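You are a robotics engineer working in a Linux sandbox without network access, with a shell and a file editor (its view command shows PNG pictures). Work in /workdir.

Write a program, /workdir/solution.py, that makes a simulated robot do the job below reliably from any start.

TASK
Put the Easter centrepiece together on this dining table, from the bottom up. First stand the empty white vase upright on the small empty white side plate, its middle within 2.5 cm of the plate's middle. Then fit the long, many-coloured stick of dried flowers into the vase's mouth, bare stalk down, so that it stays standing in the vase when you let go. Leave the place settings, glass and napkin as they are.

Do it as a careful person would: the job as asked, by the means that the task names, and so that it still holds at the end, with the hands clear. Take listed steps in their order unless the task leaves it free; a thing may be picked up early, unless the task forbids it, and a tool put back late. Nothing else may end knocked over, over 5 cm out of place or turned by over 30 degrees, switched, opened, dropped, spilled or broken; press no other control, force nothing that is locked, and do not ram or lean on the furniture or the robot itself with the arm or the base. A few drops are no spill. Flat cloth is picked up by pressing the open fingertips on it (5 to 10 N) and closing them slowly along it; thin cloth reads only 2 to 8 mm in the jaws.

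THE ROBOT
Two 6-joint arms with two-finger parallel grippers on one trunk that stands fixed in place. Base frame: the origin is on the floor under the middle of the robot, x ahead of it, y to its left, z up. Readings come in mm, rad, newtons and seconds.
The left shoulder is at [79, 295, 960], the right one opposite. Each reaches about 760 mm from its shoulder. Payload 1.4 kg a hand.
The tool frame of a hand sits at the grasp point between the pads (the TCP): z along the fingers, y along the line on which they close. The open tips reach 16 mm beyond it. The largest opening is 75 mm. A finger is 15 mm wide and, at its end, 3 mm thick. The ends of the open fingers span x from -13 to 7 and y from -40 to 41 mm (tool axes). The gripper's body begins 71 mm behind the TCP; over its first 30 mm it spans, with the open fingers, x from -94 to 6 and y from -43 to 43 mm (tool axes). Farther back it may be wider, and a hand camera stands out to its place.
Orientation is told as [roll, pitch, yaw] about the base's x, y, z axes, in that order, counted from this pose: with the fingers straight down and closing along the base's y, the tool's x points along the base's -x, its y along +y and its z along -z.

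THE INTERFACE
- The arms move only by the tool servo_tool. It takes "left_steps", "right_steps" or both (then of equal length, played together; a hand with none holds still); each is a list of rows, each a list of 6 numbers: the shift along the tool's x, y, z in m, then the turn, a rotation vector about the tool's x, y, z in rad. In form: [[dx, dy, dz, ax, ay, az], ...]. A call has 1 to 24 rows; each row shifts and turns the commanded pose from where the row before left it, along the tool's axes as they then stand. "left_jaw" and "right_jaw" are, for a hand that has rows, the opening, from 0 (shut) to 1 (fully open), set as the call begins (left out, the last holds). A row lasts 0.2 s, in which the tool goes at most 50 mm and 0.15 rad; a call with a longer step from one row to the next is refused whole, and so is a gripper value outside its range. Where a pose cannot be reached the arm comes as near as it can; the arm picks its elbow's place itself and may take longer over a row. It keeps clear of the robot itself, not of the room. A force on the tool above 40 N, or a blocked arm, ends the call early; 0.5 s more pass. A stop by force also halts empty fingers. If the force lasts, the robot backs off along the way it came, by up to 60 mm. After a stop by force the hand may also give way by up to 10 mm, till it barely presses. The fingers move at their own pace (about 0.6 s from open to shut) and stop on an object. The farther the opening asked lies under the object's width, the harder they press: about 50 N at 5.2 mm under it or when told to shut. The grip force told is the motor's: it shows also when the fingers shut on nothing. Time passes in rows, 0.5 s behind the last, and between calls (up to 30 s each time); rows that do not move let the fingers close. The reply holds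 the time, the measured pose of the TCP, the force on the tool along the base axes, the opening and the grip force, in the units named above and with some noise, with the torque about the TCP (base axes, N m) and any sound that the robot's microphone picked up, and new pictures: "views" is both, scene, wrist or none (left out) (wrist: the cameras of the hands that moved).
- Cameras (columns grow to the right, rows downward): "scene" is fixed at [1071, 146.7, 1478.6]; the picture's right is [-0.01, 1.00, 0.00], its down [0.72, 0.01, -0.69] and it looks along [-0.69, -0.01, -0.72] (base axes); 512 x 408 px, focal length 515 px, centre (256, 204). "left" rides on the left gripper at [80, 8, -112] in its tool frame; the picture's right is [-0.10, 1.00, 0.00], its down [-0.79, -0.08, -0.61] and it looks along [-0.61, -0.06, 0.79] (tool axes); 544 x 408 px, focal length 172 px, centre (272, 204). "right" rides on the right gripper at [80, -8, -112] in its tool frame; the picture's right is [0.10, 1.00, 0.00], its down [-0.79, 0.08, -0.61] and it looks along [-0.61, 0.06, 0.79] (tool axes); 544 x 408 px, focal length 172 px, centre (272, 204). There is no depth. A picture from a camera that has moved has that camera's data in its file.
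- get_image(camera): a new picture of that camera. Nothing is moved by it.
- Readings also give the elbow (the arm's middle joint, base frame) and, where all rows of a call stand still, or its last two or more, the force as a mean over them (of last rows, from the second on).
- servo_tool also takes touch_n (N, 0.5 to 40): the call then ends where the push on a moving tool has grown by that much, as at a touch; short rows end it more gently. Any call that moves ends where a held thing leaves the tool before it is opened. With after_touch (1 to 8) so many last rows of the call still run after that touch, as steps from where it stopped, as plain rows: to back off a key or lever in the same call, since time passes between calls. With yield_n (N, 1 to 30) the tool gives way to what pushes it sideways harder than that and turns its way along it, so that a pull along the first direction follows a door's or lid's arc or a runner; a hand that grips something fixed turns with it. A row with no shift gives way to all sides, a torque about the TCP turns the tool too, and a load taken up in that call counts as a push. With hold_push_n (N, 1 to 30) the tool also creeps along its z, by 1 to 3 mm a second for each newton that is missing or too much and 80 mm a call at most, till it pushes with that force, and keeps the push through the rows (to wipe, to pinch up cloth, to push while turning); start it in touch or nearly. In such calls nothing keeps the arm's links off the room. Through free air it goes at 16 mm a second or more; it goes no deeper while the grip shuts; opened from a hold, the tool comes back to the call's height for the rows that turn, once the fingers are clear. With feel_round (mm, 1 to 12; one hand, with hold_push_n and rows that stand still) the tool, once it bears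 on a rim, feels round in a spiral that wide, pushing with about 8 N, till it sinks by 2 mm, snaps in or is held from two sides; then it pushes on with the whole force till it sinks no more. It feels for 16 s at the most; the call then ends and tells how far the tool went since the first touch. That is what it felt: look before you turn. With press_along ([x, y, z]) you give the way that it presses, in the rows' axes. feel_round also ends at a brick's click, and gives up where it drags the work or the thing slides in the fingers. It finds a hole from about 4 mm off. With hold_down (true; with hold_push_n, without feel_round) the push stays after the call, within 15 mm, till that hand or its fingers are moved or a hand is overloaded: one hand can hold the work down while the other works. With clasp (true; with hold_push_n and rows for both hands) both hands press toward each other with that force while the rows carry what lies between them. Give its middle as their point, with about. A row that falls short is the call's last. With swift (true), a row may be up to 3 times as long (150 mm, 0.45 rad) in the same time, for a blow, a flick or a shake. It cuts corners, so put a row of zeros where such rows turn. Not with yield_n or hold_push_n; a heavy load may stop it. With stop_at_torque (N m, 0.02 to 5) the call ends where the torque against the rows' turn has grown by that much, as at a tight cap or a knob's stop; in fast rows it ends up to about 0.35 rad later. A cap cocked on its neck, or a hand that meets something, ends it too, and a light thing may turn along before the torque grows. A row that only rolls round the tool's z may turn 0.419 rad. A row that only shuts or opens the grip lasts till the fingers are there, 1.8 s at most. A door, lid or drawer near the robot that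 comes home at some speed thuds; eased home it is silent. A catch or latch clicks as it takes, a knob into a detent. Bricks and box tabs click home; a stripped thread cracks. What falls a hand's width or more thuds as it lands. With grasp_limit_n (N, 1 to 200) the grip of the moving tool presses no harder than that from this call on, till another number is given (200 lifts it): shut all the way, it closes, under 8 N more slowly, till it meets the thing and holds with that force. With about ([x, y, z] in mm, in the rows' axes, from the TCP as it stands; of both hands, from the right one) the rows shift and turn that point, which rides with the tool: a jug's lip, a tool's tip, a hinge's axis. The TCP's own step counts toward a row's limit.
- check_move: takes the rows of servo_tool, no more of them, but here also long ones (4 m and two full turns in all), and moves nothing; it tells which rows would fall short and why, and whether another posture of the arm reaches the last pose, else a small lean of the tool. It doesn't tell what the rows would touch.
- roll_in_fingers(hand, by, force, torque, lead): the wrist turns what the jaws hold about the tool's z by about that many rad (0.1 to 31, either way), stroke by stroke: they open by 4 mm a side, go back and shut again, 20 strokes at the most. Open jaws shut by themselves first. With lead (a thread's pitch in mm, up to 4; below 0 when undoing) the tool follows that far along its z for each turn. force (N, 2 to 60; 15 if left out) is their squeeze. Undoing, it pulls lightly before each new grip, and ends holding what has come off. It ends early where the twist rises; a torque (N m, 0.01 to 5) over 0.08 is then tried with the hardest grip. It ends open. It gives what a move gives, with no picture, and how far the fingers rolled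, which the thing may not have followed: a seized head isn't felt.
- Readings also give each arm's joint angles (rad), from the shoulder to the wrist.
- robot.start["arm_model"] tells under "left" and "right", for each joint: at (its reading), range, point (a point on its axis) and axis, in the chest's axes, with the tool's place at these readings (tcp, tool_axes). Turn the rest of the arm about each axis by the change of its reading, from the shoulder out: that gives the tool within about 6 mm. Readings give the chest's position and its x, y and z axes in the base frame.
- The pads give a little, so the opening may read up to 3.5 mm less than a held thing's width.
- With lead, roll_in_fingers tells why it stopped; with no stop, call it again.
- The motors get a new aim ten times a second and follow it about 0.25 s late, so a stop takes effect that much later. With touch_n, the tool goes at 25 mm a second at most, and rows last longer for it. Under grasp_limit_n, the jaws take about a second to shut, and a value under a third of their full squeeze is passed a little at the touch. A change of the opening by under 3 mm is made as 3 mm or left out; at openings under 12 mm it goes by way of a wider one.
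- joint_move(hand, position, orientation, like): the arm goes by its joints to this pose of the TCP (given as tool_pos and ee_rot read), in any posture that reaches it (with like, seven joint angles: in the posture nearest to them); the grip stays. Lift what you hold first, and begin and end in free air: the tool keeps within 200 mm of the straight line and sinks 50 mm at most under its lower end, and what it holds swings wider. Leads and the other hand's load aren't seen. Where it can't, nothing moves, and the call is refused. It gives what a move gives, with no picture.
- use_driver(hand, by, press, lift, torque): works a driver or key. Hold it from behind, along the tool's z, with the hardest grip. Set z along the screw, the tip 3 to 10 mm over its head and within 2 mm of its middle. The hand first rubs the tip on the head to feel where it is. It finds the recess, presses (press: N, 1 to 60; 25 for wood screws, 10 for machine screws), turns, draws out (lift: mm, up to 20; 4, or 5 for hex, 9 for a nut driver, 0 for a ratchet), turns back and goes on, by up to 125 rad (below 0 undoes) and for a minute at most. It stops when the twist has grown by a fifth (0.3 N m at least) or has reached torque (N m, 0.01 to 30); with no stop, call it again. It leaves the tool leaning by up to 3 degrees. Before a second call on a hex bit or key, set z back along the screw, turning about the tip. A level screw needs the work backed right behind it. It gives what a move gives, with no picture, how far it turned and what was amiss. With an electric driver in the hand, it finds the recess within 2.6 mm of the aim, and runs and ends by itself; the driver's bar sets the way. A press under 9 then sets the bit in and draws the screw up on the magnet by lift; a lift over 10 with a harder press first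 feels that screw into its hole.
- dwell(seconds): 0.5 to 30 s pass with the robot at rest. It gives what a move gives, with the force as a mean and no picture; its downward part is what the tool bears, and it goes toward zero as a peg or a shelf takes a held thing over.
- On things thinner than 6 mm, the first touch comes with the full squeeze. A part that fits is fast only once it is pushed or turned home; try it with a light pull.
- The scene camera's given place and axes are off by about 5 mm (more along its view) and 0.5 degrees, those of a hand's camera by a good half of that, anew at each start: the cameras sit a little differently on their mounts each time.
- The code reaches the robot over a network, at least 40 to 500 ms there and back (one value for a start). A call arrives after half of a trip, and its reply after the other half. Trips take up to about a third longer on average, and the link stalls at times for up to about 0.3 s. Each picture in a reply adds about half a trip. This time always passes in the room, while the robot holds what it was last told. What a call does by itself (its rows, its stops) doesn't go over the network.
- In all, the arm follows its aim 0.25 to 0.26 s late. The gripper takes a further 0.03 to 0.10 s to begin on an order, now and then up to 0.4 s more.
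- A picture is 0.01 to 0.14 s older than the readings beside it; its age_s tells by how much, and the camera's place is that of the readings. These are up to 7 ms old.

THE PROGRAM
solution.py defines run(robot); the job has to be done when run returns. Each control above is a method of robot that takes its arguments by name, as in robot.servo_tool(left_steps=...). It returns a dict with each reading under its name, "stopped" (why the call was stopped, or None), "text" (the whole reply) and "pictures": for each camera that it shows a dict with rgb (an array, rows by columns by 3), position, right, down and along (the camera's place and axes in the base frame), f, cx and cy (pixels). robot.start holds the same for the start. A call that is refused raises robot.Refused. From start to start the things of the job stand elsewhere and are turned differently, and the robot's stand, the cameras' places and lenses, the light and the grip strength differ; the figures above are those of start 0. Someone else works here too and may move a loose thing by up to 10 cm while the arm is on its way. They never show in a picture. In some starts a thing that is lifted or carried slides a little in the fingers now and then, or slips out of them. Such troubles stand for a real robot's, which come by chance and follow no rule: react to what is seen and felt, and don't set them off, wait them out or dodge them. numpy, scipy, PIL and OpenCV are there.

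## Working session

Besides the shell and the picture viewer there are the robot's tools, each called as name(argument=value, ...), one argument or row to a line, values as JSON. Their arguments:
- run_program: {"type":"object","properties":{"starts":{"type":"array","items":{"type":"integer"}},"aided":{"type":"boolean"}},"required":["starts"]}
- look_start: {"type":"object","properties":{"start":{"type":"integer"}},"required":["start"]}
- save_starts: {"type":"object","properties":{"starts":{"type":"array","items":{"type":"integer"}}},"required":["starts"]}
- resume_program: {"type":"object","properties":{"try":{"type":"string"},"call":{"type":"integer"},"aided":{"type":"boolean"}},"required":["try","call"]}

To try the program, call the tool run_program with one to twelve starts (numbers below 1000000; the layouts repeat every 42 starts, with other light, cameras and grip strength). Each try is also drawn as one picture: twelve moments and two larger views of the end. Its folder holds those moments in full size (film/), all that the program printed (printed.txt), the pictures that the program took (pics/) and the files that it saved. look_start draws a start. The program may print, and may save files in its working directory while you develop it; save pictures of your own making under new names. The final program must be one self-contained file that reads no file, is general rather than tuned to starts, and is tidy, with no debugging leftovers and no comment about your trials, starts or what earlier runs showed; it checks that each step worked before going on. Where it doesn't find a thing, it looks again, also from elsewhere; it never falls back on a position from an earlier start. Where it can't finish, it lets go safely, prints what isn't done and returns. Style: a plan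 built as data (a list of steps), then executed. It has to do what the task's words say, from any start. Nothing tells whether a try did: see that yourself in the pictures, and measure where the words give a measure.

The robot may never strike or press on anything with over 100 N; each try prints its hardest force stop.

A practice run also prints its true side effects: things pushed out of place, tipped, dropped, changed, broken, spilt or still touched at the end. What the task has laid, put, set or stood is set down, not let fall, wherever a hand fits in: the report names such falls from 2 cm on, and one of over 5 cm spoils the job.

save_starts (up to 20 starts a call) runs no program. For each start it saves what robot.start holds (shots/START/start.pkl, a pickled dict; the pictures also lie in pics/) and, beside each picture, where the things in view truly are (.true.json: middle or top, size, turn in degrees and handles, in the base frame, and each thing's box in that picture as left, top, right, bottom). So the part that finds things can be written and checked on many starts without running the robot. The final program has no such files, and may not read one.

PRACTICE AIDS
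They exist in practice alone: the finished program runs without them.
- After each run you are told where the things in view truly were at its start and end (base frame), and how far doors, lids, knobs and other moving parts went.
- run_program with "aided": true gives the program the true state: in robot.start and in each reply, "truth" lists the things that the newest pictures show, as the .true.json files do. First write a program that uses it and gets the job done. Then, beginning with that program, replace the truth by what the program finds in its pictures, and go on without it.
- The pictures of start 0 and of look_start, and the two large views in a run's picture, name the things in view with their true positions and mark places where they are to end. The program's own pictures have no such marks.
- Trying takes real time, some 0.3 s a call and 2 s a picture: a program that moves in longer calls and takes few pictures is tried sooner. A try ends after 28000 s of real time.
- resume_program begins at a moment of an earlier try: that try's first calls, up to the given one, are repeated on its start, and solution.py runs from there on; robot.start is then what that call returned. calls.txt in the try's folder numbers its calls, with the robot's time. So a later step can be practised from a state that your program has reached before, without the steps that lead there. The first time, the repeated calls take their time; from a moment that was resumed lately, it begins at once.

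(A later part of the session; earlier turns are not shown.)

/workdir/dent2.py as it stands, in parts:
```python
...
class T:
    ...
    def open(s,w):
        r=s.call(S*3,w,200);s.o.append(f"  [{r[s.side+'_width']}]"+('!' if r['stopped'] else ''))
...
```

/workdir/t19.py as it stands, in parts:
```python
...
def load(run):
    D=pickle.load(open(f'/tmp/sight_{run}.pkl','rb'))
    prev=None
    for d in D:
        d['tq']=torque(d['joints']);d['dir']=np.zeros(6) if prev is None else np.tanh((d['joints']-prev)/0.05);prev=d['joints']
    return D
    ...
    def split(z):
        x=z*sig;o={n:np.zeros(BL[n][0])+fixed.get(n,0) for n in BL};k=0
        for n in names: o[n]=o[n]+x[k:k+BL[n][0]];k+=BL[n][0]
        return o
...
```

```bash
cd /workdir && cat src/e_motion.py && ls runs/095_start213 && sed -n 158,180p runs/095_start213/calls.txt | cut -c1-400
```

```text
# -------------------------------------------------------------------- motion

FULL_OPENING, FULL_GRIP = 75.0, 200
JAW_PLAY = [1.0, 5.5], [0.8, -1.3]  # at these forces the jaws' aim lies this far above the opening that is read
JOINT_FRICTION = np.radians([0.18, 0.7, 0.42, 0.55, 0.3, 0.3])
JOINT_STIFFNESS = np.array([80.0, 80.0, 40.0, 10.0, 10.0, 10.0])
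FAST, STEADY, SLOW = 35, 18, 8  # mm a row
STILL = [0.0] * 6


class Arm:
    """One arm, moved by its true joint angles.

    The commands lead these by the joints' friction, by the sag under a load
    and by a trim that the readings give.
    """

    def __init__(self, robot, side, rig):
        self.robot, self.side, self.rig = robot, side, rig
        self.reply, self.opening, self.ordered = robot.start, FULL_OPENING, None
        self.weight, self.load_point, self.lead = 0.0, np.zeros(3), np.zeros(6)
        self.command, self.aim, self.trim = self.read_pose(), self.read_joints(), np.zeros(6)
        self.trail = []
        self.lens = View(side, robot.start["pictures"][side], self.aim)
        rig.find_mount(self.lens, self.read("width"))
        self.mount = Eye((self.lens.eye.position[0] - self.command.position) @ self.command.rotation,
                         self.lens.eye.axes[0] @ self.command.rotation)

    def read(self, name):
        return self.reply[f"{self.side}_{name}"]

    def read_pose(self):
        return Pose(np.array(self.read("tool_pos"), float),
                    Rotation.from_euler("xyz", self.read("ee_rot")).as_matrix() @ FINGERS_DOWN)

    def read_joints(self):
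        return inverse(BASES[self.side], self.read_pose())

    @property
    def base(self):
        return BASES[self.side] + self.rig.errors_of(self.side)[ARM_SHIFT]

    @property
    def misreading(self):
        return self.rig.errors_of(self.side)[JOINTS]

    @property
    def joints(self):
        return self.read_joints() + self.misreading

    @property
    def pose(self):
        return forward(self.base, self.joints)

    @property
    def goal(self):
        """The pose that the tool was last sent to."""
        return forward(self.base, self.aim + self.misreading)

    def margin(self, joints):
        """How far these angles are from the limits, both as they truly are and as they would be read."""
        return np.minimum(joint_margin(joints), joint_margin(joints - self.misreading))

    def solve(self, pose):
        return inverse(self.base, pose)

    def sag(self, joints):
        pose = forward(self.base, joints + np.vstack([np.zeros(6), 1e-3 * np.eye(6)]))
        heights = (pose.position + pose.rotation @ self.load_point)[:, 2]
        return self.weight * (heights[1:] - heights[0]) / JOINT_STIFFNESS

    def rows_to(self, aim, pace):
        self.lead = np.clip(self.lead + 2 * (aim - self.aim), -JOINT_FRICTION, JOINT_FRICTION)
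        self.trim, self.aim = np.where(self.trim * (aim - self.aim) < 0, 0, self.trim), aim
        goal = forward(BASES[self.side], within_limits(aim + self.lead + self.trim + self.sag(aim)))
        shift, twist = goal.position - self.command.position, rotvec_of(self.command.rotation.T @ goal.rotation)
        count = int(np.ceil(max(length(shift) / pace, 250 * length(twist) / pace, 1e-6)))
        rows = [[*map(float, (self.command.rotation @ spin(twist * k / count)).T @ shift / count / 1000),
                 *map(float, twist / count)] for k in range(count)]
        self.command = goal
        return rows

    def send(self, rows, **options):
        for k in range(0, len(rows), 24):
            jaw = {f"{self.side}_jaw": self.opening / FULL_OPENING} if self.opening != self.ordered else {}
            self.reply = self.robot.servo_tool(**{f"{self.side}_steps": rows[k:k + 24]}, **jaw, **options)
            self.ordered = self.opening
            if self.reply["stopped"]:
                self.command, self.aim, self.trim = self.read_pose(), self.read_joints(), np.zeros(6)
                raise Setback(self.reply["stopped"])

    def follow(self, path, pace=FAST):
        aims = [joints - self.misreading for joints in path]
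        self.trail += aims
        self.send([row for aim in aims for row in self.rows_to(aim, pace)])

    def line(self, goal):
        """Joint angles along the straight way from the present aim to a pose."""
        start = self.goal
        shift, twist = goal.position - start.position, rotvec_of(goal.rotation @ start.rotation.T)
        t = np.linspace(0, 1, 2 + int(max(length(shift), 250 * length(twist)) / 7.5))[1:, None]
        return self.solve(Pose(start.position + t * shift, spin(t * twist) @ start.rotation))

    def move(self, goal, pace=STEADY):
        path = self.line(goal)
        if length(forward(self.base, within_limits(path[-1])).position - goal.position) > 8:
            raise Setback("the pose is out of reach")
        self.follow(path[::-1][::pace // SLOW][::-1], pace)

    def move_towards(self, goal, pace=STEADY):
        """Goes as far along the straight way as the joints allow."""
        path = self.line(goal)
        path = path[np.minimum.accumulate(self.margin(path)) >= min(0, self.margin(self.joints))]
        self.follow(path[::-1][::pace // SLOW][::-1], pace)

    def miss(self):
        """From where the tool should be to where it is."""
        return self.read_pose().position - forward(BASES[self.side], self.aim).position

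    def settle(self):
        """Trims the commands until the tool is where it should be."""
        for _ in range(2):
            if length(self.miss()) < 3:
                break
            self.trim = np.clip(self.trim + self.aim - self.read_joints(), -0.05, 0.05)
            self.send(self.rows_to(self.aim, SLOW))

    def bear(self, weight, point):
        """Takes up or gives off a load without moving the aim."""
        self.weight, self.load_point, self.trim = weight, point, np.zeros(6)
        self.send(self.rows_to(self.aim, SLOW))

    def await_jaws(self):
        for _ in range(6):
            width = self.read("width")
            self.send([STILL])
            if abs(self.read("width") - width) < 0.35:
                break

    def open_jaws(self, opening):
        self.opening = opening
        self.send([STILL] * 4)
        self.await_jaws()
        self.send([STILL], grasp_limit_n=FULL_GRIP)

    def shut_jaws(self, force):
        self.opening = 0.0
        self.send([STILL] * 6, grasp_limit_n=force)
        self.await_jaws()

    def fix_jaws(self):
        """Keeps the fingers where they are; told to shut, they would follow up on a soft thing in steps that crush it."""
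        self.opening = self.read("width") + np.interp(self.read("finger_force"), *JAW_PLAY)
        self.send([STILL])
calls.txt
dev.txt
film
film.png
log.pkl
looks.pkl
pics
printed.txt
solution.py
158 362.8 s servo_tool
159 363.8 s servo_tool
160 364.8 s servo_tool
161 365.5 s servo_tool
162 368.9 s servo_tool
163 369.7 s servo_tool
164 373.9 s servo_tool
165 374.7 s servo_tool
166 375.5 s servo_tool
167 376.3 s servo_tool
168 377.1 s servo_tool
169 377.9 s servo_tool
170 379.5 s servo_tool
171 380.3 s servo_tool
172 381.1 s servo_tool
173 381.9 s servo_tool
174 386.9 s servo_tool
175 388.1 s servo_tool
176 389.2 s servo_tool
177 393.7 s servo_tool
178 394.7 s servo_tool
179 395.5 s servo_tool
180 400.0 s servo_tool
```

```bash
cd /workdir && cat dev.py | head -150; cat src/a_head.py
```

```text
"""dev wrapper: logs against truth when aided"""
import sys,pickle,time;sys.path.insert(0,'/workdir')
import lib
from lib import *
from devvis import things_of
LOG=[];f0=lambda v:np.round(np.asarray(v,float)).astype(int).tolist()
out=open('dev.txt','w')
def say(*a):
    print(*a,file=out);out.flush()
class Spy:
    def __init__(s,r): s.r=r;s.start=r.start;s.Refused=r.Refused;s.n=0;s.last=r.start
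    def servo_tool(s,**k):
        rep=s.r.servo_tool(**k);s.n+=1;s.last=rep
        LOG.append((s.n,{a:b for a,b in k.items()},{a:b for a,b in rep.items() if a not in('pictures',)}))
        return rep
def hook(name,after):
    f=getattr(Job,name)
    def g(job,*a,**k):
        t0=time.process_time();r=f(job,*a,**k);after(job,name,time.process_time()-t0);return r
    g.__name__=name;setattr(Job,name,g)
    for goal in PLAN:
        goal.steps[:]=[g if s is f else s for s in goal.steps]
def tr(job): return job.robot.last.get('truth') or []
def one(job,n):
    l=[t for t in tr(job) if t['name']==n and 'centre' in t];return l[0] if l else None
def centre(n,t): return t.foot+60*t.axis if n=='vase' else t.tip+179*t.along if n=='stick' else t+8*UP
NAMES={'vase':'vase','plate':'side plate','stick':'dried flower palm'}
def head(job): return f"#{job.robot.n} t={job.robot.last['clock']:.0f}"
def looked(job,name,dt):
    o=[]
    for n in sorted(job.seen):
        t=one(job,NAMES[n]);c=centre(n,job.things[n]);o.append(f"{n} {max(job.ratings[n]):.2f} {f0(c)}"+(f" err {f0(c-t['centre'])}" if t else '')+(f" tilt {np.degrees(np.arccos(job.things[n].axis[2])):.0f}/{t and t['tilt']}" if n=='vase' and c[2]>821 else ''))
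    say(head(job),f'look {dt:.1f}s',' | '.join(o),'MISSING '+str({k:[round(x,2) for x in v] for k,v in job.ratings.items() if k not in job.seen}) if set(job.ratings)-job.seen else '')
    say('      ',[(a,b,round(float(np.linalg.norm(c)),1)) for a,b,c in getattr(job.rig,'last',[])],'L',np.round(np.degrees(job.rig.errors_of('left')[:6]),1).tolist(),f0(job.rig.errors_of('left')[6:9]))
def heldf(job,name,dt):
    n=job.holding;th=carried(job.arm.pose,job.held);t=one(job,NAMES[n]);c=centre(n,th)
    say('       HELD',*locate_held.last,('depth %.0f'%(120+job.held[0]@job.held[1]) if n=='vase' else 's %.0f'%-(job.held[0]@job.held[1])),'w',job.arm.read('width'),'tilt %.0f'%np.degrees(np.arccos(th[1][2])),f0(c),(f"err {f0(c-t['centre'])} {t.get('tilt')} {t.get('foot_top_z')}" if t else ''))
def stepped(job,name,dt):
    a=job.arm
    say(head(job),name,f'{dt:.1f}s',*((a.side,'tcp',f0(a.pose.position),'miss',f0(a.miss()),'q',np.round(a.joints,2).tolist(),'w',a.read('width'),'g',a.read('finger_force'),'F',a.read('contact_force')) if a else ()))
    if name=='straddle': say('       hold',f0(job.held[0]),np.round(job.held[1],2).tolist(),'tilt %.0f'%np.degrees(np.arccos(-a.pose.rotation[2,2])))
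def surveyed(job,name,dt):
    t=one(job,'folded daffodil napkin');b,r,o=getattr(locate_napkin,'last',(np.zeros(3),0,[]));say(head(job),'survey',f0(b[:2]),f0(np.degrees(b[2])),round(r,2),np.round(o,2),t and t['centre'],[f0(a.pose.position) for a in job.arms.values()])
import copy
LOOKS=[]
_look=Job.look
def look(job):
    before=dict(n=job.robot.n+1,errors=job.rig.errors.copy(),cov=job.rig.covariance.copy(),things=dict(job.things),seen=set(job.seen),holding=job.holding,held=job.held,side=job.arm and job.arm.side,calibrated=set(job.calibrated))
    _look(job)
    rep=job.robot.last
    before.update(reply={k:v for k,v in rep.items() if k!='pictures'},shots={c:{k:(cv2.imencode('.png',np.asarray(v))[1] if k=='rgb' else v) for k,v in sh.items()} for c,sh in rep['pictures'].items()},errors2=job.rig.errors.copy(),things2=dict(job.things))
    LOOKS.append(before)
Job.look=look
hook('look',looked);hook('check_hold',heldf);hook('survey',surveyed)
for n in ('straddle','close_on','release','back_out','lift_vase','carry_vase','lift_stick','raise_stick_over_vase','drag_stick'): hook(n,stepped)
_init=Setback.__init__
def init(s,*a): _init(s,*a);say('   SETBACK',*a)
Setback.__init__=init
def run(robot):
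    try: lib.run(Spy(robot))
    finally: pickle.dump(LOG,open('log.pkl','wb'));pickle.dump(LOOKS,open('looks.pkl','wb'))
"""Easter centrepiece: the vase goes on the side plate, then the flower stick into the vase.

Things are found by fitting their known shapes to the pictures. One hand works
while the other holds its camera on the plate as a second view. Lengths are in
mm and angles in rad, in the base frame unless a name says otherwise.
"""
from collections import namedtuple
from functools import lru_cache

import cv2
import numpy as np
from scipy.spatial.transform import Rotation

UP = np.array([0.0, 0.0, 1.0])

# ---------------------------------------------------------------- the things

TABLE = 760.0
SETTINGS_TOP = TABLE + 45
VASE_RADIUS, VASE_FOOT, VASE_BORE, VASE_HEIGHT, VASE_FLOOR = 52.1, 47.3, 46.8, 120.0, 6.0
VASE_WEIGHT = 2.8
PLATE_RADIUS, PLATE_HEIGHT, PLATE_WELL = 76.6, 16.0, 4.0
STICK_LENGTH, STICK_RADIUS, STICK_BALANCE = 358.0, 15.5, 205.0
# From the stalk's tip on: colour, start, end, radius within the petals' tips.
STICK_BANDS = (("straw", 0, 113, 4.5), ("purple", 113, 179, 11.7), ("magenta", 179, 212, 11.7),
               ("leaf", 212, 242, 11), ("straw", 242, 274, 11), ("purple", 274, 306, 10.3),
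               ("straw", 306, 353, 7.5))
# The napkin is a standing V; its x runs from the fold into the V, where the glass stands.
NAPKIN_HEIGHT, NAPKIN_WING = 155.0, (73.0, 98.0)
GLASS_OFFSET, GLASS_RADIUS, GLASS_HEIGHT = 75.0, 33.0, 135.0

Vase = namedtuple("Vase", "foot axis")
Stick = namedtuple("Stick", "tip along")
Napkin = namedtuple("Napkin", "fold heading")


class Setback(Exception):
    """A step did not go as planned; the job looks again and starts it anew."""


class DeadEnd(Exception):
    """The hands are empty and clear, and there is no way to go on."""


# ------------------------------------------------------------------ geometry

def unit(v):
    return v / np.maximum(np.linalg.norm(v, axis=-1, keepdims=True), 1e-9)


def length(v):
    return np.linalg.norm(v, axis=-1)


def dot(a, b):
    return (a * b).sum(-1, keepdims=True)


def vector(x, y, z):
    return np.stack(np.broadcast_arrays(x, y, z), -1).astype(float)


def heading(angle):
    return vector(np.cos(angle), np.sin(angle), 0)


def bearing(v):
    return np.arctan2(v[..., 1], v[..., 0])


def turn(axis, angle):
    """Rotation matrices about the x (0), y (1) or z (2) axis."""
    angle = np.asarray(angle, float)
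    i, j = (axis + 1) % 3, (axis + 2) % 3
    m = np.zeros(angle.shape + (3, 3))
    m[..., axis, axis] = 1
    m[..., i, i] = m[..., j, j] = np.cos(angle)
    m[..., j, i], m[..., i, j] = np.sin(angle), -np.sin(angle)
    return m


def spin(rotvec):
    return Rotation.from_rotvec(rotvec).as_matrix()


def rotvec_of(matrix):
    return Rotation.from_matrix(matrix).as_rotvec()


def swing(a, b):
    """The shortest rotation that takes direction a to direction b."""
    axis = np.cross(a, b)
    return spin(unit(axis) * np.arctan2(length(axis), a @ b))


def apply(matrix, v):
    return (matrix @ v[..., None])[..., 0]


def grid(*axes):
    """Every combination of the given values, one flat array for each axis."""
    return [a.ravel() for a in np.meshgrid(*axes, indexing="ij")]


def degrees(start, stop, step):
    return np.radians(np.arange(start, stop + 1e-6, step))


def maximise(score, centre, spread, rounds=6, samples=200):
    """Cross-entropy search; score(points, progress) rates many points at once."""
    rng = np.random.default_rng(0)
    best = centre = np.array(centre, float)
    factor = np.diag(np.array(spread, float))
    floor = 1e-4 * factor @ factor + 1e-12 * np.eye(len(centre))
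    for k in range(rounds):
        points = centre + rng.standard_normal((samples, len(centre))) @ factor.T
        points[0], points[1] = centre, best
        values = score(points, k / (rounds - 1))
        elite = points[np.argsort(-values)[:samples // 8]]
        best, offsets, centre = elite[0], elite - centre, elite.mean(0)
        factor = np.linalg.cholesky(0.8 * offsets.T @ offsets / len(elite) + 0.2 * factor @ factor.T + floor)
    return best, float(values.max())
```

```bash
cd /workdir && python3 - <<'E'
import pickle,numpy as np
L=pickle.load(open('runs/095_start213/log.pkl','rb'))
for n,k,r in L[158:178]:
    rows=np.array(k.get('left_steps',[[0]*6]))
    print(n,len(rows),{a:b for a,b in k.items() if 'steps' not in a},'sum',np.round(rows[:,:3].sum(0)*1000),np.round(rows[:,3:].sum(0),2),'->',r['left_tool_pos'],r['left_ee_rot'],r['left_width'],r['left_finger_force'],r['stopped'])
    t=r['text']
    extra=[l for l in t.split('\n') if not any(l.startswith(p) for p in ('left_','right_','chest','clock'))]
    print('     ',extra, r['left_joint angles'])
E
```

```text
159 2 {} sum [ -6.  -2. -21.] [-0.01  0.    0.  ] -> [595.5, 166.1, 863.8] [-0.14, -0.326, 0.875] 28.8 2.7 None
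      ["left joints allow a turn about the tool's z of: [0.175, -0.873]"] [0.244, 1.101, 0.0, 0.607, 1.159, 1.798, 1.066]
160 2 {} sum [ -2.   6. -28.] [-0.01  0.    0.  ] -> [583.8, 168.3, 883.3] [-0.124, -0.321, 0.869] 28.8 3.1 None
      ["left joints allow a turn about the tool's z of: [0.175, -0.873]"] [0.246, 1.045, 0.0, 0.635, 1.204, 1.801, 1.066]
161 1 {'views': 'both'} sum [0. 0. 0.] [0. 0. 0.] -> [583.8, 168.3, 883.1] [-0.124, -0.321, 0.869] 28.8 2.9 None
      ["left joints allow a turn about the tool's z of: [0.175, -0.873]", "right joints allow a turn about the tool's z of: [1.396, -2.967]"] [0.248, 1.045, 0.0, 0.635, 1.204, 1.801, 1.066]
162 24 {} sum [-84.  42. -88.] [-0.22 -0.48  1.26] -> [584.0, 180.4, 884.6] [-0.07, -0.375, 0.775] 28.7 3.0 stopped in row 3 (left hand): the held thing left the tool; the commanded pose is now the measured one
      ["left joints allow a turn about the tool's z of: [0.349, -1.047]", 'stopped in row 3 (left hand): the held thing left the tool; the commanded pose is now the measured one'] [0.244, 1.04, 0.0, 0.639, 1.199, 1.848, 0.969]
163 1 {} sum [0. 0. 0.] [0. 0. 0.] -> [584.0, 180.4, 884.7] [-0.07, -0.375, 0.775] 28.7 3.1 None
      ["left joints allow a turn about the tool's z of: [0.349, -1.047]"] [0.244, 1.04, 0.0, 0.639, 1.199, 1.848, 0.969]
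164 24 {} sum [ 103.  -42. -148.] [ 0.72  0.2  -1.52] -> [546.8, 106.1, 981.9] [-0.712, 0.192, 1.684] 28.8 3.7 None
      ['left hand out of reach, approached as far as the arm can: row 18 (row 18: joint 6 at its end (1 is at the shoulder); short by 9.0 mm and 0.087 rad)', "left joints allow a turn about the tool's z of: [4.189, 0.0]"] [0.36, 0.318, 0.0, 1.724, 0.384, 1.74, 2.051]
165 24 {} sum [103.  27. -89.] [ 0.56  0.06 -1.48] -> [547.0, 106.6, 982.3] [-0.719, 0.198, 1.683] 28.8 3.2 None
      ['left hand out of reach, approached as far as the arm can: row 1 (row 1: joint 6 at its end (1 is at the shoulder); short by 7.0 mm and 0.07 rad)', "left joints allow a turn about the tool's z of: [4.189, 0.0]"] [0.358, 0.312, 0.0, 1.737, 0.367, 1.738, 2.051]
166 24 {} sum [ 60. -62. 157.] [ 0.22 -0.02 -1.37] -> [547.2, 106.9, 982.5] [-0.719, 0.198, 1.683] 28.8 2.7 None
      ['left hand out of reach, approached as far as the arm can: row 1 (row 1: joint 6 at its end (1 is at the shoulder); short by 2.0 mm and 0.052 rad)', "left joints allow a turn about the tool's z of: [4.189, 0.0]"] [0.356, 0.312, 0.0, 1.735, 0.367, 1.738, 2.051]
167 24 {} sum [ 83. -10. 146.] [ 0.21  0.42 -1.35] -> [547.2, 107.6, 982.3] [-0.719, 0.198, 1.684] 28.8 2.9 None
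      ['left hand out of reach, approached as far as the arm can: row 1 (row 1: joint 6 at its end (1 is at the shoulder); short by 10.0 mm and 0.052 rad)', "left joints allow a turn about the tool's z of: [4.189, 0.0]"] [0.356, 0.312, 0.0, 1.735, 0.367, 1.738, 2.051]
168 15 {} sum [ 50. -24. 108.] [ 0.08  0.17 -0.32] -> [548.8, 107.0, 984.2] [-0.726, 0.206, 1.681] 28.8 2.9 None
      ['left hand out of reach, approached as far as the arm can: row 1 (row 1: joint 6 at its end (1 is at the shoulder); short by 5.0 mm and 0.052 rad)', "left joints allow a turn about the tool's z of: [4.189, 0.0]"] [0.353, 0.312, 0.0, 1.735, 0.358, 1.731, 2.051]
169 1 {} sum [0. 0. 0.] [0. 0. 0.] -> [548.8, 107.0, 984.2] [-0.726, 0.206, 1.681] 28.8 2.9 None
      ["left joints allow a turn about the tool's z of: [4.189, 0.0]"] [0.353, 0.312, 0.0, 1.735, 0.358, 1.731, 2.051]
170 4 {'left_jaw': 0.6933333333333334} sum [0. 0. 0.] [0. 0. 0.] -> [549.3, 106.8, 984.7] [-0.728, 0.208, 1.681] 51.8 0.0 None
      ["left joints allow a turn about the tool's z of: [4.189, 0.0]", 'heard: thud'] [0.353, 0.312, 0.0, 1.735, 0.354, 1.731, 2.051]
171 1 {} sum [0. 0. 0.] [0. 0. 0.] -> [549.3, 106.8, 984.7] [-0.728, 0.208, 1.681] 51.8 0.0 None
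      ["left joints allow a turn about the tool's z of: [4.189, 0.0]"] [0.353, 0.312, 0.0, 1.735, 0.354, 1.731, 2.051]
172 1 {'grasp_limit_n': 200} sum [0. 0. 0.] [0. 0. 0.] -> [549.3, 106.8, 984.7] [-0.728, 0.208, 1.681] 51.8 0.0 None
      ["left joints allow a turn about the tool's z of: [4.189, 0.0]"] [0.353, 0.312, 0.0, 1.735, 0.354, 1.731, 2.051]
173 1 {'views': 'both'} sum [0. 0. 0.] [0. 0. 0.] -> [549.3, 106.8, 984.7] [-0.728, 0.208, 1.681] 51.8 0.1 None
      ["left joints allow a turn about the tool's z of: [4.189, 0.0]", "right joints allow a turn about the tool's z of: [1.396, -2.967]"] [0.353, 0.312, 0.0, 1.735, 0.354, 1.731, 2.051]
174 24 {'left_jaw': 1.0} sum [ -62.   87. -290.] [ 0.34  0.31 -0.12] -> [549.9, 107.4, 986.5] [-0.738, 0.217, 1.677] 74.8 0.0 None
      ['left hand out of reach, approached as far as the arm can: row 1 (row 1: joint 6 at its end (1 is at the shoulder); short by 27.0 mm and 0.122 rad)', "left joints allow a turn about the tool's z of: [4.189, 0.0]"] [0.351, 0.307, 0.0, 1.745, 0.339, 1.726, 2.051]
175 3 {} sum [  8.  26. -23.] [0.03 0.02 0.21] -> [517.4, 99.5, 987.9] [-0.792, 0.096, 1.517] 74.8 0.0 None
      ["left joints allow a turn about the tool's z of: [4.014, -0.175]"] [0.386, 0.206, 0.0, 1.871, 0.283, 1.74, 1.873]
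176 1 {'views': 'both'} sum [0. 0. 0.] [0. 0. 0.] -> [516.6, 97.8, 987.3] [-0.791, 0.094, 1.511] 74.8 0.1 None
      ["left joints allow a turn about the tool's z of: [4.014, -0.175]", "right joints allow a turn about the tool's z of: [1.396, -2.967]"] [0.389, 0.206, 0.0, 1.871, 0.283, 1.74, 1.871]
177 24 {'left_jaw': 0.25333333333333335} sum [  13. -208.  226.] [-0.27 -0.35 -0.77] -> [569.5, 93.8, 1014.5] [-0.824, 0.19, 1.679] 19.0 0.0 None
      ['left hand out of reach, approached as far as the arm can: row 2 (row 2: joint 6 at its end (1 is at the shoulder); short by 10.0 mm and 0.052 rad)', "left joints allow a turn about the tool's z of: [4.189, 0.0]"] [0.386, 0.344, 0.0, 1.628, 0.356, 1.808, 2.046]
178 2 {} sum [-11.   2.  12.] [-0.05  0.    0.  ] -> [576.1, 106.8, 1002.4] [-0.775, 0.192, 1.688] 19.0 0.0 None
      ["left joints allow a turn about the tool's z of: [4.189, 0.0]"] [0.346, 0.375, 0.0, 1.602, 0.387, 1.763, 2.035]
```

```bash
cd /workdir && python3 - <<'E'
import pickle,numpy as np,glob,collections,re
cnt=collections.Counter()
for f in sorted(glob.glob('runs/*/log.pkl')):
    try: L=pickle.load(open(f,'rb'))
    except Exception as e: continue
    o=[]
    for e in L:
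        try: n,k,r=e
        except: continue
        if not isinstance(r,dict) or 'text' not in r: continue
        for l in r['text'].split('\n'):
            if any(l.startswith(p) for p in ('left_','right_','chest','clock')) or 'joints allow' in l or not l.strip(): continue
            key=re.sub(r'[-\d.]+','#',l)[:150]
            cnt[key]+=1
            if 'out of reach' in l or 'short' in l: o.append((n,len(k.get('left_steps') or k.get('right_steps')),l[l.find('row'):][:90]))
    if o: print(f,len(o),o[:2])
for k,v in cnt.most_common(30): print(v,k)
L=pickle.load(open('runs/095_start213/log.pkl','rb'))
print(L[164][2].keys())
E
```

```text
runs/095_start213/log.pkl 45 [(164, 24, 'row 18 (row 18: joint 6 at its end (1 is at the shoulder); short by 9.0 mm and 0.087 rad)'), (165, 24, 'row 1 (row 1: joint 6 at its end (1 is at the shoulder); short by 7.0 mm and 0.07 rad)')]
57 stops so far: #, the hardest at # N
43 left hand out of reach, approached as far as the arm can: row # (row #: joint # at its end (# is at the shoulder); short by # mm and # rad)
21 stopped in row # (left hand): the held thing left the tool; the commanded pose is now the measured one
3 heard: thud
2 stopped in row # (right hand): the held thing left the tool; the commanded pose is now the measured one
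1 heard: thud, thud
1 heard: thud, thud, thud
1 left hand out of reach, approached as far as the arm can: row # (row #: joint #, # at its end (# is at the shoulder); short by # mm and # rad)
1 left hand out of reach, approached as far as the arm can: row # (row #: the arm can't take that pose from this posture; short by # mm and # rad)
1 stopped in row # (left hand): the force on the tool passed its limit at # N (the readings are from after the stop); the commanded pose is now the meas
dict_keys(['stopped', 'text', 'clock', 'left_tool_pos', 'left_ee_rot', 'left_contact_force', 'left_wrist_torque', 'left_width', 'left_finger_force', 'left_joint angles', 'left_elbow', 'left hand out of reach, approached as far as the arm can', 'right_tool_pos', 'right_ee_rot', 'right_contact_force', 'right_wrist_torque', 'right_width', 'right_finger_force', 'right_joint angles', 'right_elbow', "left joints allow a turn about the tool's z of", 'chest position', 'chest axes', 'truth'])
```

```bash
cd /workdir && ls runs | wc -l; ls runs/*/log.pkl | wc -l; python3 - <<'E'
import pickle,numpy as np,glob,collections,re
for f in sorted(glob.glob('runs/*/log.pkl')):
    try: L=pickle.load(open(f,'rb'))
    except Exception as e: continue
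    for i,e in enumerate(L):
        try: n,k,r=e
        except: continue
        if not isinstance(r,dict) or 'text' not in r: continue
        if r['stopped'] or 'thud' in r['text']:
            s='left' if 'left_steps' in k else 'right'
            print(f[5:-8],n,(r['stopped'] or '')[8:18],'THUD' if 'thud' in r['text'] else '',[ (L[j][2][s+'_width'],L[j][2][s+'_finger_force'],len(L[j][1].get(s+'_steps',[])),round(L[j][2][s+'_tool_pos'][2])) for j in range(i-1,min(i+4,len(L)))])
E
```

```text
153
62
011_start0 35  THUD [(51.9, 0.1, 24, 909), (51.9, 0.2, 16, 874), (51.9, 0.2, 1, 874), (51.9, 0.1, 1, 867), (51.9, 0.1, 5, 817)]
017_start3 54 in row 8 ( THUD [(24.3, 6.2, 9, 825), (7.0, 0.0, 8, 942), (0.0, 1.8, 6, 942), (0.0, 1.5, 1, 942), (0.0, 1.9, 1, 944)]
017_start6 60 in row 7 (  [(9.3, 60.4, 5, 861), (0.0, 45.7, 7, 918), (0.0, 46.5, 6, 919), (0.0, 46.0, 1, 919), (0.0, 45.9, 1, 918)]
017_start6 111 in row 8 ( THUD [(26.7, 4.4, 9, 835), (17.1, 0.1, 8, 950), (0.0, 11.7, 6, 949), (0.0, 11.2, 1, 949), (0.0, 11.3, 1, 950)]
020_start3 101 in row 5 ( THUD [(24.5, 6.1, 1, 867), (14.8, 0.1, 24, 914), (0.0, 0.1, 6, 913), (0.0, 0.0, 1, 913), (0.0, 0.1, 2, 911)]
042_start101 16 in row 15   [(7.0, 56.8, 1, 876), (0.0, 40.8, 21, 931), (0.0, 40.8, 1, 931), (0.0, 40.8, 1, 930), (51.9, 0.0, 4, 931)]
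043_start101 50 in row 15   [(7.7, 57.2, 1, 907), (0.0, 43.8, 22, 931), (0.0, 43.2, 1, 932), (0.0, 43.9, 1, 932), (51.7, 0.0, 4, 931)]
075_start3 16 in row 5 (  [(7.6, 50.3, 1, 880), (0.0, 38.0, 24, 901), (0.0, 38.6, 1, 901), (0.0, 38.7, 1, 903), (51.9, 0.0, 4, 902)]
075_start3 112 in row 3 (  [(23.6, 11.7, 1, 788), (21.4, 0.7, 24, 789), (21.6, 0.9, 1, 789), (21.7, 0.6, 24, 785), (21.6, 0.2, 10, 787)]
075_start6 14 in row 8 (  [(12.3, 59.9, 6, 908), (0.0, 39.9, 8, 998), (0.0, 40.3, 1, 998), (0.0, 40.5, 1, 993), (52.2, 0.1, 4, 993)]
076_start3 16 in row 9 (  [(8.8, 50.4, 1, 882), (0.0, 38.4, 24, 931), (0.0, 38.7, 1, 931), (0.0, 38.4, 1, 932), (51.9, 0.1, 4, 932)]
076_start6 16 in row 12   [(11.7, 60.1, 1, 932), (0.0, 40.7, 24, 990), (0.0, 40.0, 1, 990), (0.0, 40.6, 1, 992), (52.2, 0.1, 4, 992)]
077_start200 45 in row 2 (  [(27.7, 1.5, 1, 788), (24.9, 1.1, 4, 788), (24.9, 0.8, 1, 788), (24.9, 0.4, 3, 791), (24.9, 0.9, 1, 791)]
077_start203 17 in row 5 (  [(3.1, 55.1, 1, 909), (0.0, 42.3, 24, 951), (0.0, 42.3, 1, 952), (0.0, 42.7, 1, 952), (51.5, 0.1, 4, 952)]
077_start208 44 in row 9 (  [(25.4, 2.3, 4, 789), (23.8, 0.3, 24, 794), (23.8, 0.0, 1, 794), (23.6, 0.1, 1, 796), (51.7, 0.1, 4, 796)]
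086_start200 71 in row 1 (  [(27.4, 0.0, 2, 852), (23.9, 4.3, 2, 854), (23.9, 4.1, 1, 854), (23.8, 3.7, 13, 788), (23.9, 3.7, 1, 788)]
086_start212 66 in row 3 (  [(26.0, 5.5, 1, 775), (25.2, 0.0, 3, 803), (25.2, 0.0, 1, 803), (25.2, 0.1, 1, 800), (52.2, 0.1, 4, 800)]
086_start213 14 in row 7 (  [(11.9, 49.9, 5, 858), (0.0, 25.4, 7, 924), (0.0, 26.3, 1, 924), (0.0, 25.8, 1, 918), (51.8, 0.1, 4, 918)]
086_start213 36 in row 13   [(9.0, 49.8, 1, 884), (0.0, 38.8, 24, 918), (0.0, 38.4, 1, 918), (0.0, 38.8, 1, 916), (52.2, 0.2, 4, 916)]
095_start213 16 in row 12   [(8.1, 49.6, 1, 879), (0.0, 25.6, 24, 917), (0.0, 25.4, 1, 917), (0.0, 25.3, 1, 918), (51.8, 0.0, 4, 917)]
095_start213 38 in row 10   [(9.0, 50.3, 1, 880), (0.0, 38.8, 24, 936), (0.0, 38.1, 1, 936), (0.0, 38.7, 1, 935), (52.2, 0.0, 4, 935)]
095_start213 74 in row 6 (  [(3.1, 50.3, 1, 926), (0.0, 37.9, 24, 943), (0.0, 38.6, 1, 944), (0.0, 37.8, 1, 943), (52.4, 0.0, 4, 944)]
095_start213 162 in row 3 (  [(28.8, 2.9, 1, 883), (28.7, 3.0, 24, 885), (28.7, 3.1, 1, 885), (28.8, 3.7, 24, 982), (28.8, 3.2, 24, 982)]
095_start213 170  THUD [(28.8, 2.9, 1, 984), (51.8, 0.0, 4, 985), (51.8, 0.0, 1, 985), (51.8, 0.0, 1, 985), (51.8, 0.1, 1, 985)]
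095_start213 399 in row 15   [(19.5, 0.1, 24, 989), (19.5, 0.0, 21, 824), (19.5, 0.1, 1, 823), (19.5, 0.0, 4, 861), (19.5, 0.1, 4, 916)]
095_start217 17 in row 10   [(9.4, 59.3, 1, 880), (0.0, 44.9, 24, 924), (0.0, 44.8, 1, 924), (0.0, 45.3, 1, 923), (52.3, 0.0, 4, 923)]
```

```bash
cd /workdir && cat src/f_planning.py
```

```text
# ------------------------------------------------------------------ planning

ROOMY, TIGHT = 45.0, 12.0
FINGERTIP = 16.0
PLINTH_FRONT, PLINTH_TOP = 155.0, 880.0
MAST = [0, 0, 50, 0, 2000, 0]
# Balls that cover the hand, in the tool frame: x, y, z, radius. A finger's y counts from its pad.
FINGER_BALLS = np.array([[0, 2, 8, 8], [-8, 4, -12, 14], [-2, 8, -33, 12], [-29, 7, -31, 16],
                         [-3, 14, -57, 15], [-33, 13, -55, 18], [-65, 13, -55, 26]])
BODY_BALLS = np.array([[-12, -25, -75, 21], [-12, 25, -75, 21], [-75, -25, -75, 22], [-75, 25, -75, 22],
                       [-44, 0, -110, 30], [-44, 0, -150, 30], [-44, 0, -185, 32], [-95, 0, -170, 40],
                       [25, 0, -125, 8], [55, 0, -125, 8], [87, 0, -123, 18]])
# Balls on the upper arm, the forearm and the wrist: link, share of its length, radius.
LINK_BALLS = ((0, 0.4, 50), (0, 0.7, 50), (1, 0, 55), (1, 0.25, 55), (1, 0.5, 50), (1, 0.75, 45), (2, 0, 42), (2, 1, 38))
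# Balls along a thing's axis: distance from its foot or tip, radius.
AXIS_BALLS = {Vase: np.array([[50, 52], [85, 53], [110, 53]]),
              Stick: np.array([[s, 5 if s < 110 else STICK_RADIUS] for s in np.linspace(5, 345, 15)])}

HOVER, NEAR, WITHDRAW = 95.0, 40.0, 90.0
VASE_CARRY, PINCH_OPENING, PINCH_WIDTH, PINCH_SHORTFALL = 40.0, 52.0, 14.0, 27.0
STICK_LIFT, STICK_OPENING, DRAG_OPENING, TIP_CLEARANCE = 105.0, 48.0, 19.0, 4.0
# The stick's way into the vase: its lean, its tip's offset towards the lean, its tip's height over the foot.
INSERTION = ((np.radians(12), -5, 160), (np.radians(18), -18, 70), (np.radians(27), -33, VASE_FLOOR + 2))


def with_radius(centres, radius):
    return np.concatenate([centres, np.broadcast_to(radius, centres.shape[:-1])[..., None]], -1)


def thing_balls(thing):
    (origin, axis), (places, radii) = thing, AXIS_BALLS[type(thing)].T
    return with_radius(origin[..., None, :] + places[:, None] * axis[..., None, :], radii)


def arm_balls(base, joints, opening):
    """The balls of the fingers, and those of the rest of the arm."""
    places, pose = skeleton(base, joints)
    fingers = np.vstack([(FINGER_BALLS + [0, opening / 2, 0, 0]) * [1, sign, 1, 1] for sign in (-1, 1)])
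    links = np.stack([with_radius(places[k] + share * (places[k + 1] - places[k]), radius)
                      for k, share, radius in LINK_BALLS], -2)
    fingers, body = (with_radius(in_base(pose, balls[:, :3]), balls[:, 3]) for balls in (fingers, BODY_BALLS))
    return fingers, np.concatenate([body, links], -2)


def columns_of(thing):
    """A thing as upright columns: x, y, radius, bottom, top, rounding."""
    if isinstance(thing, Vase):
        return [[*(thing.foot + VASE_HEIGHT * thing.axis)[:2], VASE_RADIUS, 0, thing.foot[2] + VASE_HEIGHT, 0]]
    if isinstance(thing, Stick):
        return ball_columns(thing_balls(thing))
    if isinstance(thing, Napkin):
        inward = heading(thing.heading)
        wings = [NAPKIN_WING[0] * inward + sign * NAPKIN_WING[1] * np.cross(UP, inward) for sign in (-1, 1)]
        return ([[*(thing.fold + t * wing)[:2], 4, 0, TABLE + (1 - t) * NAPKIN_HEIGHT, 0]
                 for wing in wings for t in np.linspace(0, 0.9, 6)]
                + [[*(thing.fold + GLASS_OFFSET * inward)[:2], GLASS_RADIUS, 0, TABLE + GLASS_HEIGHT, 0]])
    return [[*thing[:2], PLATE_RADIUS, 0, TABLE + PLATE_HEIGHT, 0]]


def ball_columns(balls):
    return [[x, y, 0, z, z, radius] for x, y, z, radius in balls]


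class Room:
    """One arm among the things, the other arm and the robot's own stand. The leeway adds to the gaps at the things."""

    def __init__(self, arm, other, things, leeway):
        self.arm = arm
        own = [MAST, *ball_columns(np.vstack(arm_balls(other.base, other.joints, 0)) + [0, 0, 0, 20])]
        loose = [[*column[:-1], column[-1] - leeway] for thing in things for column in columns_of(thing)]
        self.columns = np.array(own + loose, np.float32)

    def gap(self, balls, floor):
        x, y, z, radius = np.moveaxis(balls.astype(np.float32), -1, 0)
        gap = np.minimum(z - floor, np.hypot(np.maximum(x - PLINTH_FRONT, 0), np.maximum(z - PLINTH_TOP, 0)))
        for cx, cy, size, bottom, top, rounding in self.columns:
            out, off = np.sqrt((x - cx) ** 2 + (y - cy) ** 2) - size, np.maximum(z - top, bottom - z)
            gap = np.minimum(gap, np.sqrt(np.maximum(out, 0) ** 2 + np.maximum(off, 0) ** 2)
                             + np.minimum(np.maximum(out, off), 0) - rounding)
        return (gap - radius).min(-1)

    def arm_gap(self, joints, opening, held=None, floors=(SETTINGS_TOP, SETTINGS_TOP)):
        """The least gap around the arm and what it holds; nearness to a joint's limit counts as a small gap."""
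        gap = np.minimum(600 * self.arm.margin(joints), 3 * ROOMY)
        fingers, rest = arm_balls(self.arm.base, joints[gap > -ROOMY], opening)
        gaps = [gap[gap > -ROOMY], self.gap(fingers, floors[0]), self.gap(rest, floors[1])]
        if held is not None:
            balls = thing_balls(held)
            centres = in_base(forward(self.arm.base, joints[gap > -ROOMY]), balls[:, :3])
            gaps.append(self.gap(with_radius(centres, balls[:, 3]), floors[0]))
        gap[gap > -ROOMY] = np.min(gaps, axis=0)
        return gap

    def pose_gap(self, poses, opening):
        """The least gap over several poses of a hand that may come down to the table."""
        return self.arm_gap(np.array([self.arm.solve(pose) for pose in poses]), opening, floors=(0, TABLE + 20)).min(0)


def raised(pose, height):
    return Pose(pose.position + height * UP, pose.rotation)


def hovering(pose, height):
    """Over a pose, and drawn back the more the fingers tilt."""
    return Pose(pose.position + height * (UP - 0.42 * pose.rotation[..., 2] * [1, 1, 0]), pose.rotation)


def approach_poses(pose):
    return [hovering(pose, HOVER), hovering(pose, NEAR), pose]


def withdrawn(pose):
    return Pose(pose.position - WITHDRAW * pose.rotation[..., 2], pose.rotation)


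def pick(arrays, index):
    return type(arrays)(*(a[index] for a in arrays))


def hand_pose(held, point, attitude):
    """The tool's pose that has a held thing's foot or tip at this point and its axis along the attitude's z."""
    origin, axis = held
    side = unit(np.array([0.0, 1.0, 0.0]) - axis * axis[..., 1:2])
    rotation = attitude @ np.stack([np.cross(side, axis), side, axis], -2)
    return Pose(point - apply(rotation, origin), rotation)


def clear_path(start, goal, spread, gaps):
    """The straight way between two sets of numbers, bent as little as keeps it clear."""
    t, spread = np.linspace(0, 1, 21)[:, None], np.tile(spread, 2)

    def paths(x):
        once, twice = np.split(x[:, None], 2, axis=-1)
        return start + t * (goal - start) + np.sin(np.pi * t) * once + np.sin(2 * np.pi * t) * twice

    def score(x, _):
        return -(np.maximum(ROOMY - gaps(paths(x)), 0) ** 2).mean(1) - 3 * ((x / spread) ** 2).sum(1)

    for scale, samples in ((1, 96), (2.5, 400)):
        path = paths(maximise(score, 0 * spread, scale * spread, rounds=9, samples=samples)[0][None])
        gap = gaps(path)[0]
        if gap.min() > min(2 * TIGHT, gap[0] - 3, gap[-1] - 3):
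            return path[0, 1:]
    raise Setback("no clear way")


def plan_route(room, goal, opening, held=None):
    path = clear_path(room.arm.joints, goal, np.array([0.15, 0.2, 0.25, 0.25, 0.25, 0.25]),
                      lambda joints: room.arm_gap(joints, opening, held))
    return path[::-1][::int(np.clip(1.4 / np.abs(path - path[-1]).max(), 1, 20))][::-1]


def plan_post(room, targets, scene, shunned):
    """Joint angles at which a hand's camera sees the targets and the arm hinders neither work nor the scene camera."""
    arm = room.arm
    sights = unit(scene - targets)

    def score(joints, _=None):
        pose = forward(arm.base, joints)
        eye = Eye(pose.position + pose.rotation @ arm.mount.position, arm.mount.axes @ pose.rotation.transpose(0, 2, 1))
        u, v = np.moveaxis(arm.lens.project(eye, targets[None]) / [arm.lens.width, arm.lens.height], -1, 0)
        seen = ramp(np.min([u, 1 - u, v, 0.43 - v], axis=0), -0.15, 0.04).mean(1)
        balls = np.concatenate(arm_balls(arm.base, joints, 0), -2)[..., None, :]
        offsets, radius = balls[..., :3] - targets, balls[..., 3]
        hindrance = [(length(offsets[..., :2]) - radius).min((1, 2)) - 230,
                     (np.sign(arm.base[1]) * balls[..., 1] - radius).min((1, 2)) - 220,
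                     (length(offsets - sights * dot(offsets, sights)) - radius).min((1, 2)) - 50,
                     2 * (room.arm_gap(joints, FULL_OPENING) - 90), eye.position[:, 2] - 1030,
                     *(length(eye.position - place) - 150 for place in shunned)]
        return (300 * seen - 0.15 * length(eye.position[:, None] - targets).mean(1) + np.minimum(hindrance, 0).sum(0)
                - 4 * length(joints - arm.joints))

    seeds = np.random.default_rng(0).uniform([-1.3, -1.2, 0.6, -1.3, -1.3, -1.5], [1.3, 0.8, 2.6, 1.3, 1.3, 1.5], (3000, 6))
    values = score(seeds)
    joints, best = max((maximise(score, seeds[k], np.full(6, 0.15), rounds=8, samples=120)
                        for k in np.argsort(-values)[:3]), key=lambda found: found[1])
    return joints if best > score(arm.joints[None])[0] + 15 else None


# The vase is pinched by its wall, at the side, with the fingers tilted as much as the reach needs.

def rim_pinches():
    """The vase in the tool's frame for each pinch, and how awkward that pinch is."""
    tilts = np.r_[degrees(27, 75, 3), np.radians([75, 75, 75])]
    depths = np.r_[np.interp(tilts[:-3], np.radians([30, 45, 58, 66, 75]), [27, 23, 17, 13, 8]), 5, 2, -1]
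    side, k = grid([-1, 1], np.arange(len(tilts)))
    tilt, depth = tilts[k], depths[k]
    ahead = (7 / np.cos(tilt) + depth * np.tan(tilt) - 13) / 2
    to_tool = FINGERS_DOWN @ turn(1, tilt)
    foot = apply(to_tool, -vector(ahead, side * (VASE_RADIUS - PINCH_WIDTH / 2), VASE_HEIGHT - depth))
    return Vase(foot, to_tool @ UP), 80 * (tilt - np.radians(42)) ** 2 + 5 * np.maximum(8 - depth, 0)


def best_yaws(room, held, vase):
    """For each hold of the vase: the best heading for the hand with the vase standing so, and its merit."""
    swivel = degrees(-90, 90, 7.5)
    yaws = bearing(vase.foot - room.arm.base) + swivel
    pose = hand_pose(Vase(held.foot[:, None], held.axis[:, None]), vase.foot, swing(UP, vase.axis) @ turn(2, yaws))
    gaps = room.pose_gap(approach_poses(pose), PINCH_OPENING)
    merits = np.where(gaps > TIGHT, np.minimum(gaps, ROOMY) - 8 * swivel ** 2, -np.inf)
    return yaws[merits.argmax(1)], merits.max(1)


def plan_pinch(room, vase, spot):
    """Merit, hold and the hand's heading for taking the vase to a spot, also if the arm falls a little short."""
    held, awkward = rim_pinches()
    leaving, outward = best_yaws(room, held, spot)[1], heading(bearing(vase.foot - room.arm.base))
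    for shortfall in range(0, 50, 5):
        yaws, taking = best_yaws(room, held, Vase(vase.foot - shortfall * outward, vase.axis))
        merits = taking + leaving - awkward - 5 * shortfall
        if np.isfinite(merits.max()):
            break
    return merits.max(), pick(held, merits.argmax()), yaws[merits.argmax()]


def pinch_pose(arm, held, vase, yaw):
    """At the end of its reach the hand stays a little short; the closing fingers then draw the vase into line."""
    for shortfall in np.linspace(0, PINCH_SHORTFALL, 10):
        pose = hand_pose(held, vase.foot - shortfall * heading(yaw), swing(UP, vase.axis) @ turn(2, yaw))
        if arm.margin(arm.solve(pose)) > 0.01:
            break
    return pose


def plan_carry(room, held, foot, yaw):
    """The way of the upright vase from where it hangs to this place and heading."""
    arm = room.arm
    start = np.r_[in_base(arm.pose, held.foot[None])[0], bearing(arm.pose.rotation[:, 1]) - np.pi / 2]
    start[3] = yaw + (start[3] - yaw + np.pi) % (2 * np.pi) - np.pi

    def joints(x):
        return arm.solve(hand_pose(held, x[..., :3], turn(2, x[..., 3])))

    def gaps(x):
        pose = forward(arm.base, joints(x))
        balls = thing_balls(Vase(x[..., :3], np.broadcast_to(UP, pose.position.shape)))
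        return np.minimum(room.arm_gap(joints(x), 0), room.gap(balls, TABLE) + 15)

    return joints(clear_path(start, np.r_[foot, yaw], np.array([20, 20, 8, 0.25]), gaps))


# The stick is taken across its flowers, from above, with the fingertips just over the table. The bare stalk would snap.
# To be drawn along the table it needs no grip: the fingertips ride on top of it.

StickGrip = namedtuple("StickGrip", "place way lean roll depth")
Drag = namedtuple("Drag", "first last stroke")


def stick_grips(places):
    """Grips at these distances from the tip, with the hand either way round, leaning and rolled; and their awkwardness.

    The depth tells how far the fingertips reach past the stick's axis.
    """
    place, way, lean, roll = grid(places, [-1, 1], degrees(-20, 30, 10), degrees(-20, 20, 10))
    depth = (STICK_RADIUS - TIP_CLEARANCE - (STICK_RADIUS + 2) * np.abs(np.sin(roll))) / np.cos(roll)
    return StickGrip(place, way, lean, roll, depth), 15 * np.abs(roll) + 100 * roll ** 2 + 10 * np.abs(lean - 0.2)


def stick_in_hand(grip):
    along = vector(grip.way * np.cos(grip.lean), 0, -np.sin(grip.lean))
    corner = np.maximum(7 * grip.way * np.sin(grip.lean), -3 * grip.way * np.sin(grip.lean))
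    beyond = (corner - grip.depth) / np.cos(grip.lean)
    place = grip.place - np.maximum(beyond, 0) * np.sin(grip.lean)
    return Stick(vector(0, 0, FINGERTIP + beyond) - place[..., None] * along, along)


def grip_pose(grip, stick):
    attitude = turn(2, bearing(stick.along)) @ turn(1, np.arccos(stick.along[2]))
    return hand_pose(stick_in_hand(grip), stick.tip, attitude @ turn(2, grip.roll + np.pi * (grip.way > 0)))


def insertion_poses(held, vase, azimuth, twist):
    return [hand_pose(held, vase.foot + offset * heading(azimuth) + height * UP,
                      turn(2, azimuth) @ turn(1, lean) @ turn(2, twist)) for lean, offset, height in INSERTION]


def insertion_gap(room, poses):
    return room.pose_gap([*poses, withdrawn(poses[-1])], FULL_OPENING)


def plan_insertion(room, held, vase, joints, middle):
    """Merit, the way that the stick will lean and the hand's twist about it.

    The pose is near the given joint angles, and the stick leans towards the table's middle, where it is safe to fall.
    """
    azimuth, twist = grid(degrees(0, 345, 15), degrees(0, 345, 15))
    poses = insertion_poses(held, vase, azimuth, twist)
    gaps = insertion_gap(room, poses)
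    awkward = 6 * length(room.arm.solve(poses[0]) - joints) - 8 * np.cos(azimuth - bearing(middle - vase.foot))
    merits = np.where(gaps > TIGHT, np.minimum(gaps, ROOMY) - awkward, -np.inf)
    return merits.max(), azimuth[merits.argmax()], twist[merits.argmax()]


def plan_stick_pick(room, stick, vase, middle):
    """Merit and grip for lifting the stick, best at its point of balance, and standing it in the vase."""
    grips, awkward = stick_grips([182, 205, 228, 257, 289])
    pose = grip_pose(grips, stick)
    gaps = room.pose_gap([*approach_poses(pose), hovering(pose, STICK_LIFT)], STICK_OPENING)
    awkward = awkward + 0.4 * np.abs(grips.place - STICK_BALANCE)
    merits = np.where(gaps > 1.5 * TIGHT, np.minimum(gaps, ROOMY) - awkward, -np.inf)
    best = -np.inf, None
    for rank, k in enumerate(np.argsort(-merits)[:min(24, np.isfinite(merits).sum())]):
        if rank >= 5 and np.isfinite(best[0]):
            break
        grip = pick(grips, k)
        lifted = room.arm.solve(hovering(grip_pose(grip, stick), STICK_LIFT))
        merit = merits[k] + plan_insertion(room, stick_in_hand(grip), vase, lifted, middle)[0]
        best = max(best, (merit, grip), key=lambda plan: plan[0])
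    return best


def slid(stick, distance):
    return Stick(stick.tip - distance * stick.along, stick.along)


def plan_stick_lift(room, held, inward):
    """Poses that lift the stick and take it along itself towards the table's middle, as far as there is room."""
    pose = room.arm.goal
    along, poses = pose.rotation @ held.along, []
    for height in np.linspace(STICK_LIFT / 4, STICK_LIFT, 4):
        slides = np.linspace(0, np.clip(inward, -height, height), 12)[:, None]
        places = pose.position + height * UP - slides * along
        joints = room.arm.solve(Pose(places, np.broadcast_to(pose.rotation, (len(places), 3, 3))))
        clear = np.minimum.accumulate(room.arm_gap(joints, 2 * STICK_RADIUS, floors=(0, TABLE + 20))) > 1.5 * TIGHT
        poses.append(Pose(places[clear][-1], pose.rotation) if clear.any() else hovering(pose, height))
    return poses


def free_run(room, views, stick, way):
    """How far the stick can slide towards its tip (1) or its head (-1)."""
    reach = np.arange(25.0, 300.0, 10.0)
    points = slid(stick, way * reach[:, None] - STICK_LENGTH * (way < 0)).tip
    free = bare_runner(views, points) & (room.gap(with_radius(points, TIGHT)[:, None], 0) > 0)
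    return np.append(reach[~free], reach[-1])[0] - reach[0]


def plan_stick_drag(room, stick, distance):
    """Merit and plan of the best pull that draws the stick along itself, at most by this distance.

    To reach farther, the hand may lean over as it goes.
    """
    grips, awkward = stick_grips([130, 145, 165, 196, 226, 257, 289])
    grips = grips._replace(depth=np.full_like(grips.depth, -np.sqrt(STICK_RADIUS ** 2 - (DRAG_OPENING / 2) ** 2)))
    best = -np.inf, None
    for leaning in np.radians([0, 0.1, 0.15, 0.2, 0.25]):
        gaps = np.inf
        for stroke in np.linspace(0, distance, 1 + int(abs(distance) / 15)):
            leant = grips._replace(lean=grips.lean + leaning * stroke)
            gaps = np.minimum(gaps, room.pose_gap(approach_poses(grip_pose(leant, slid(stick, stroke))), DRAG_OPENING))
            ease = 2 * np.minimum(gaps, ROOMY) + 20 * np.minimum(gaps, TIGHT) - awkward - 10 * abs(leaning * stroke)
            merits = np.where((gaps > 0) & (np.abs(leant.lean) < 0.7), abs(stroke) + ease, -np.inf)
            if abs(stroke) > 25 and merits.max() > best[0]:
                best = merits.max(), Drag(pick(grips, merits.argmax()), pick(leant, merits.argmax()), stroke)
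    return best
```

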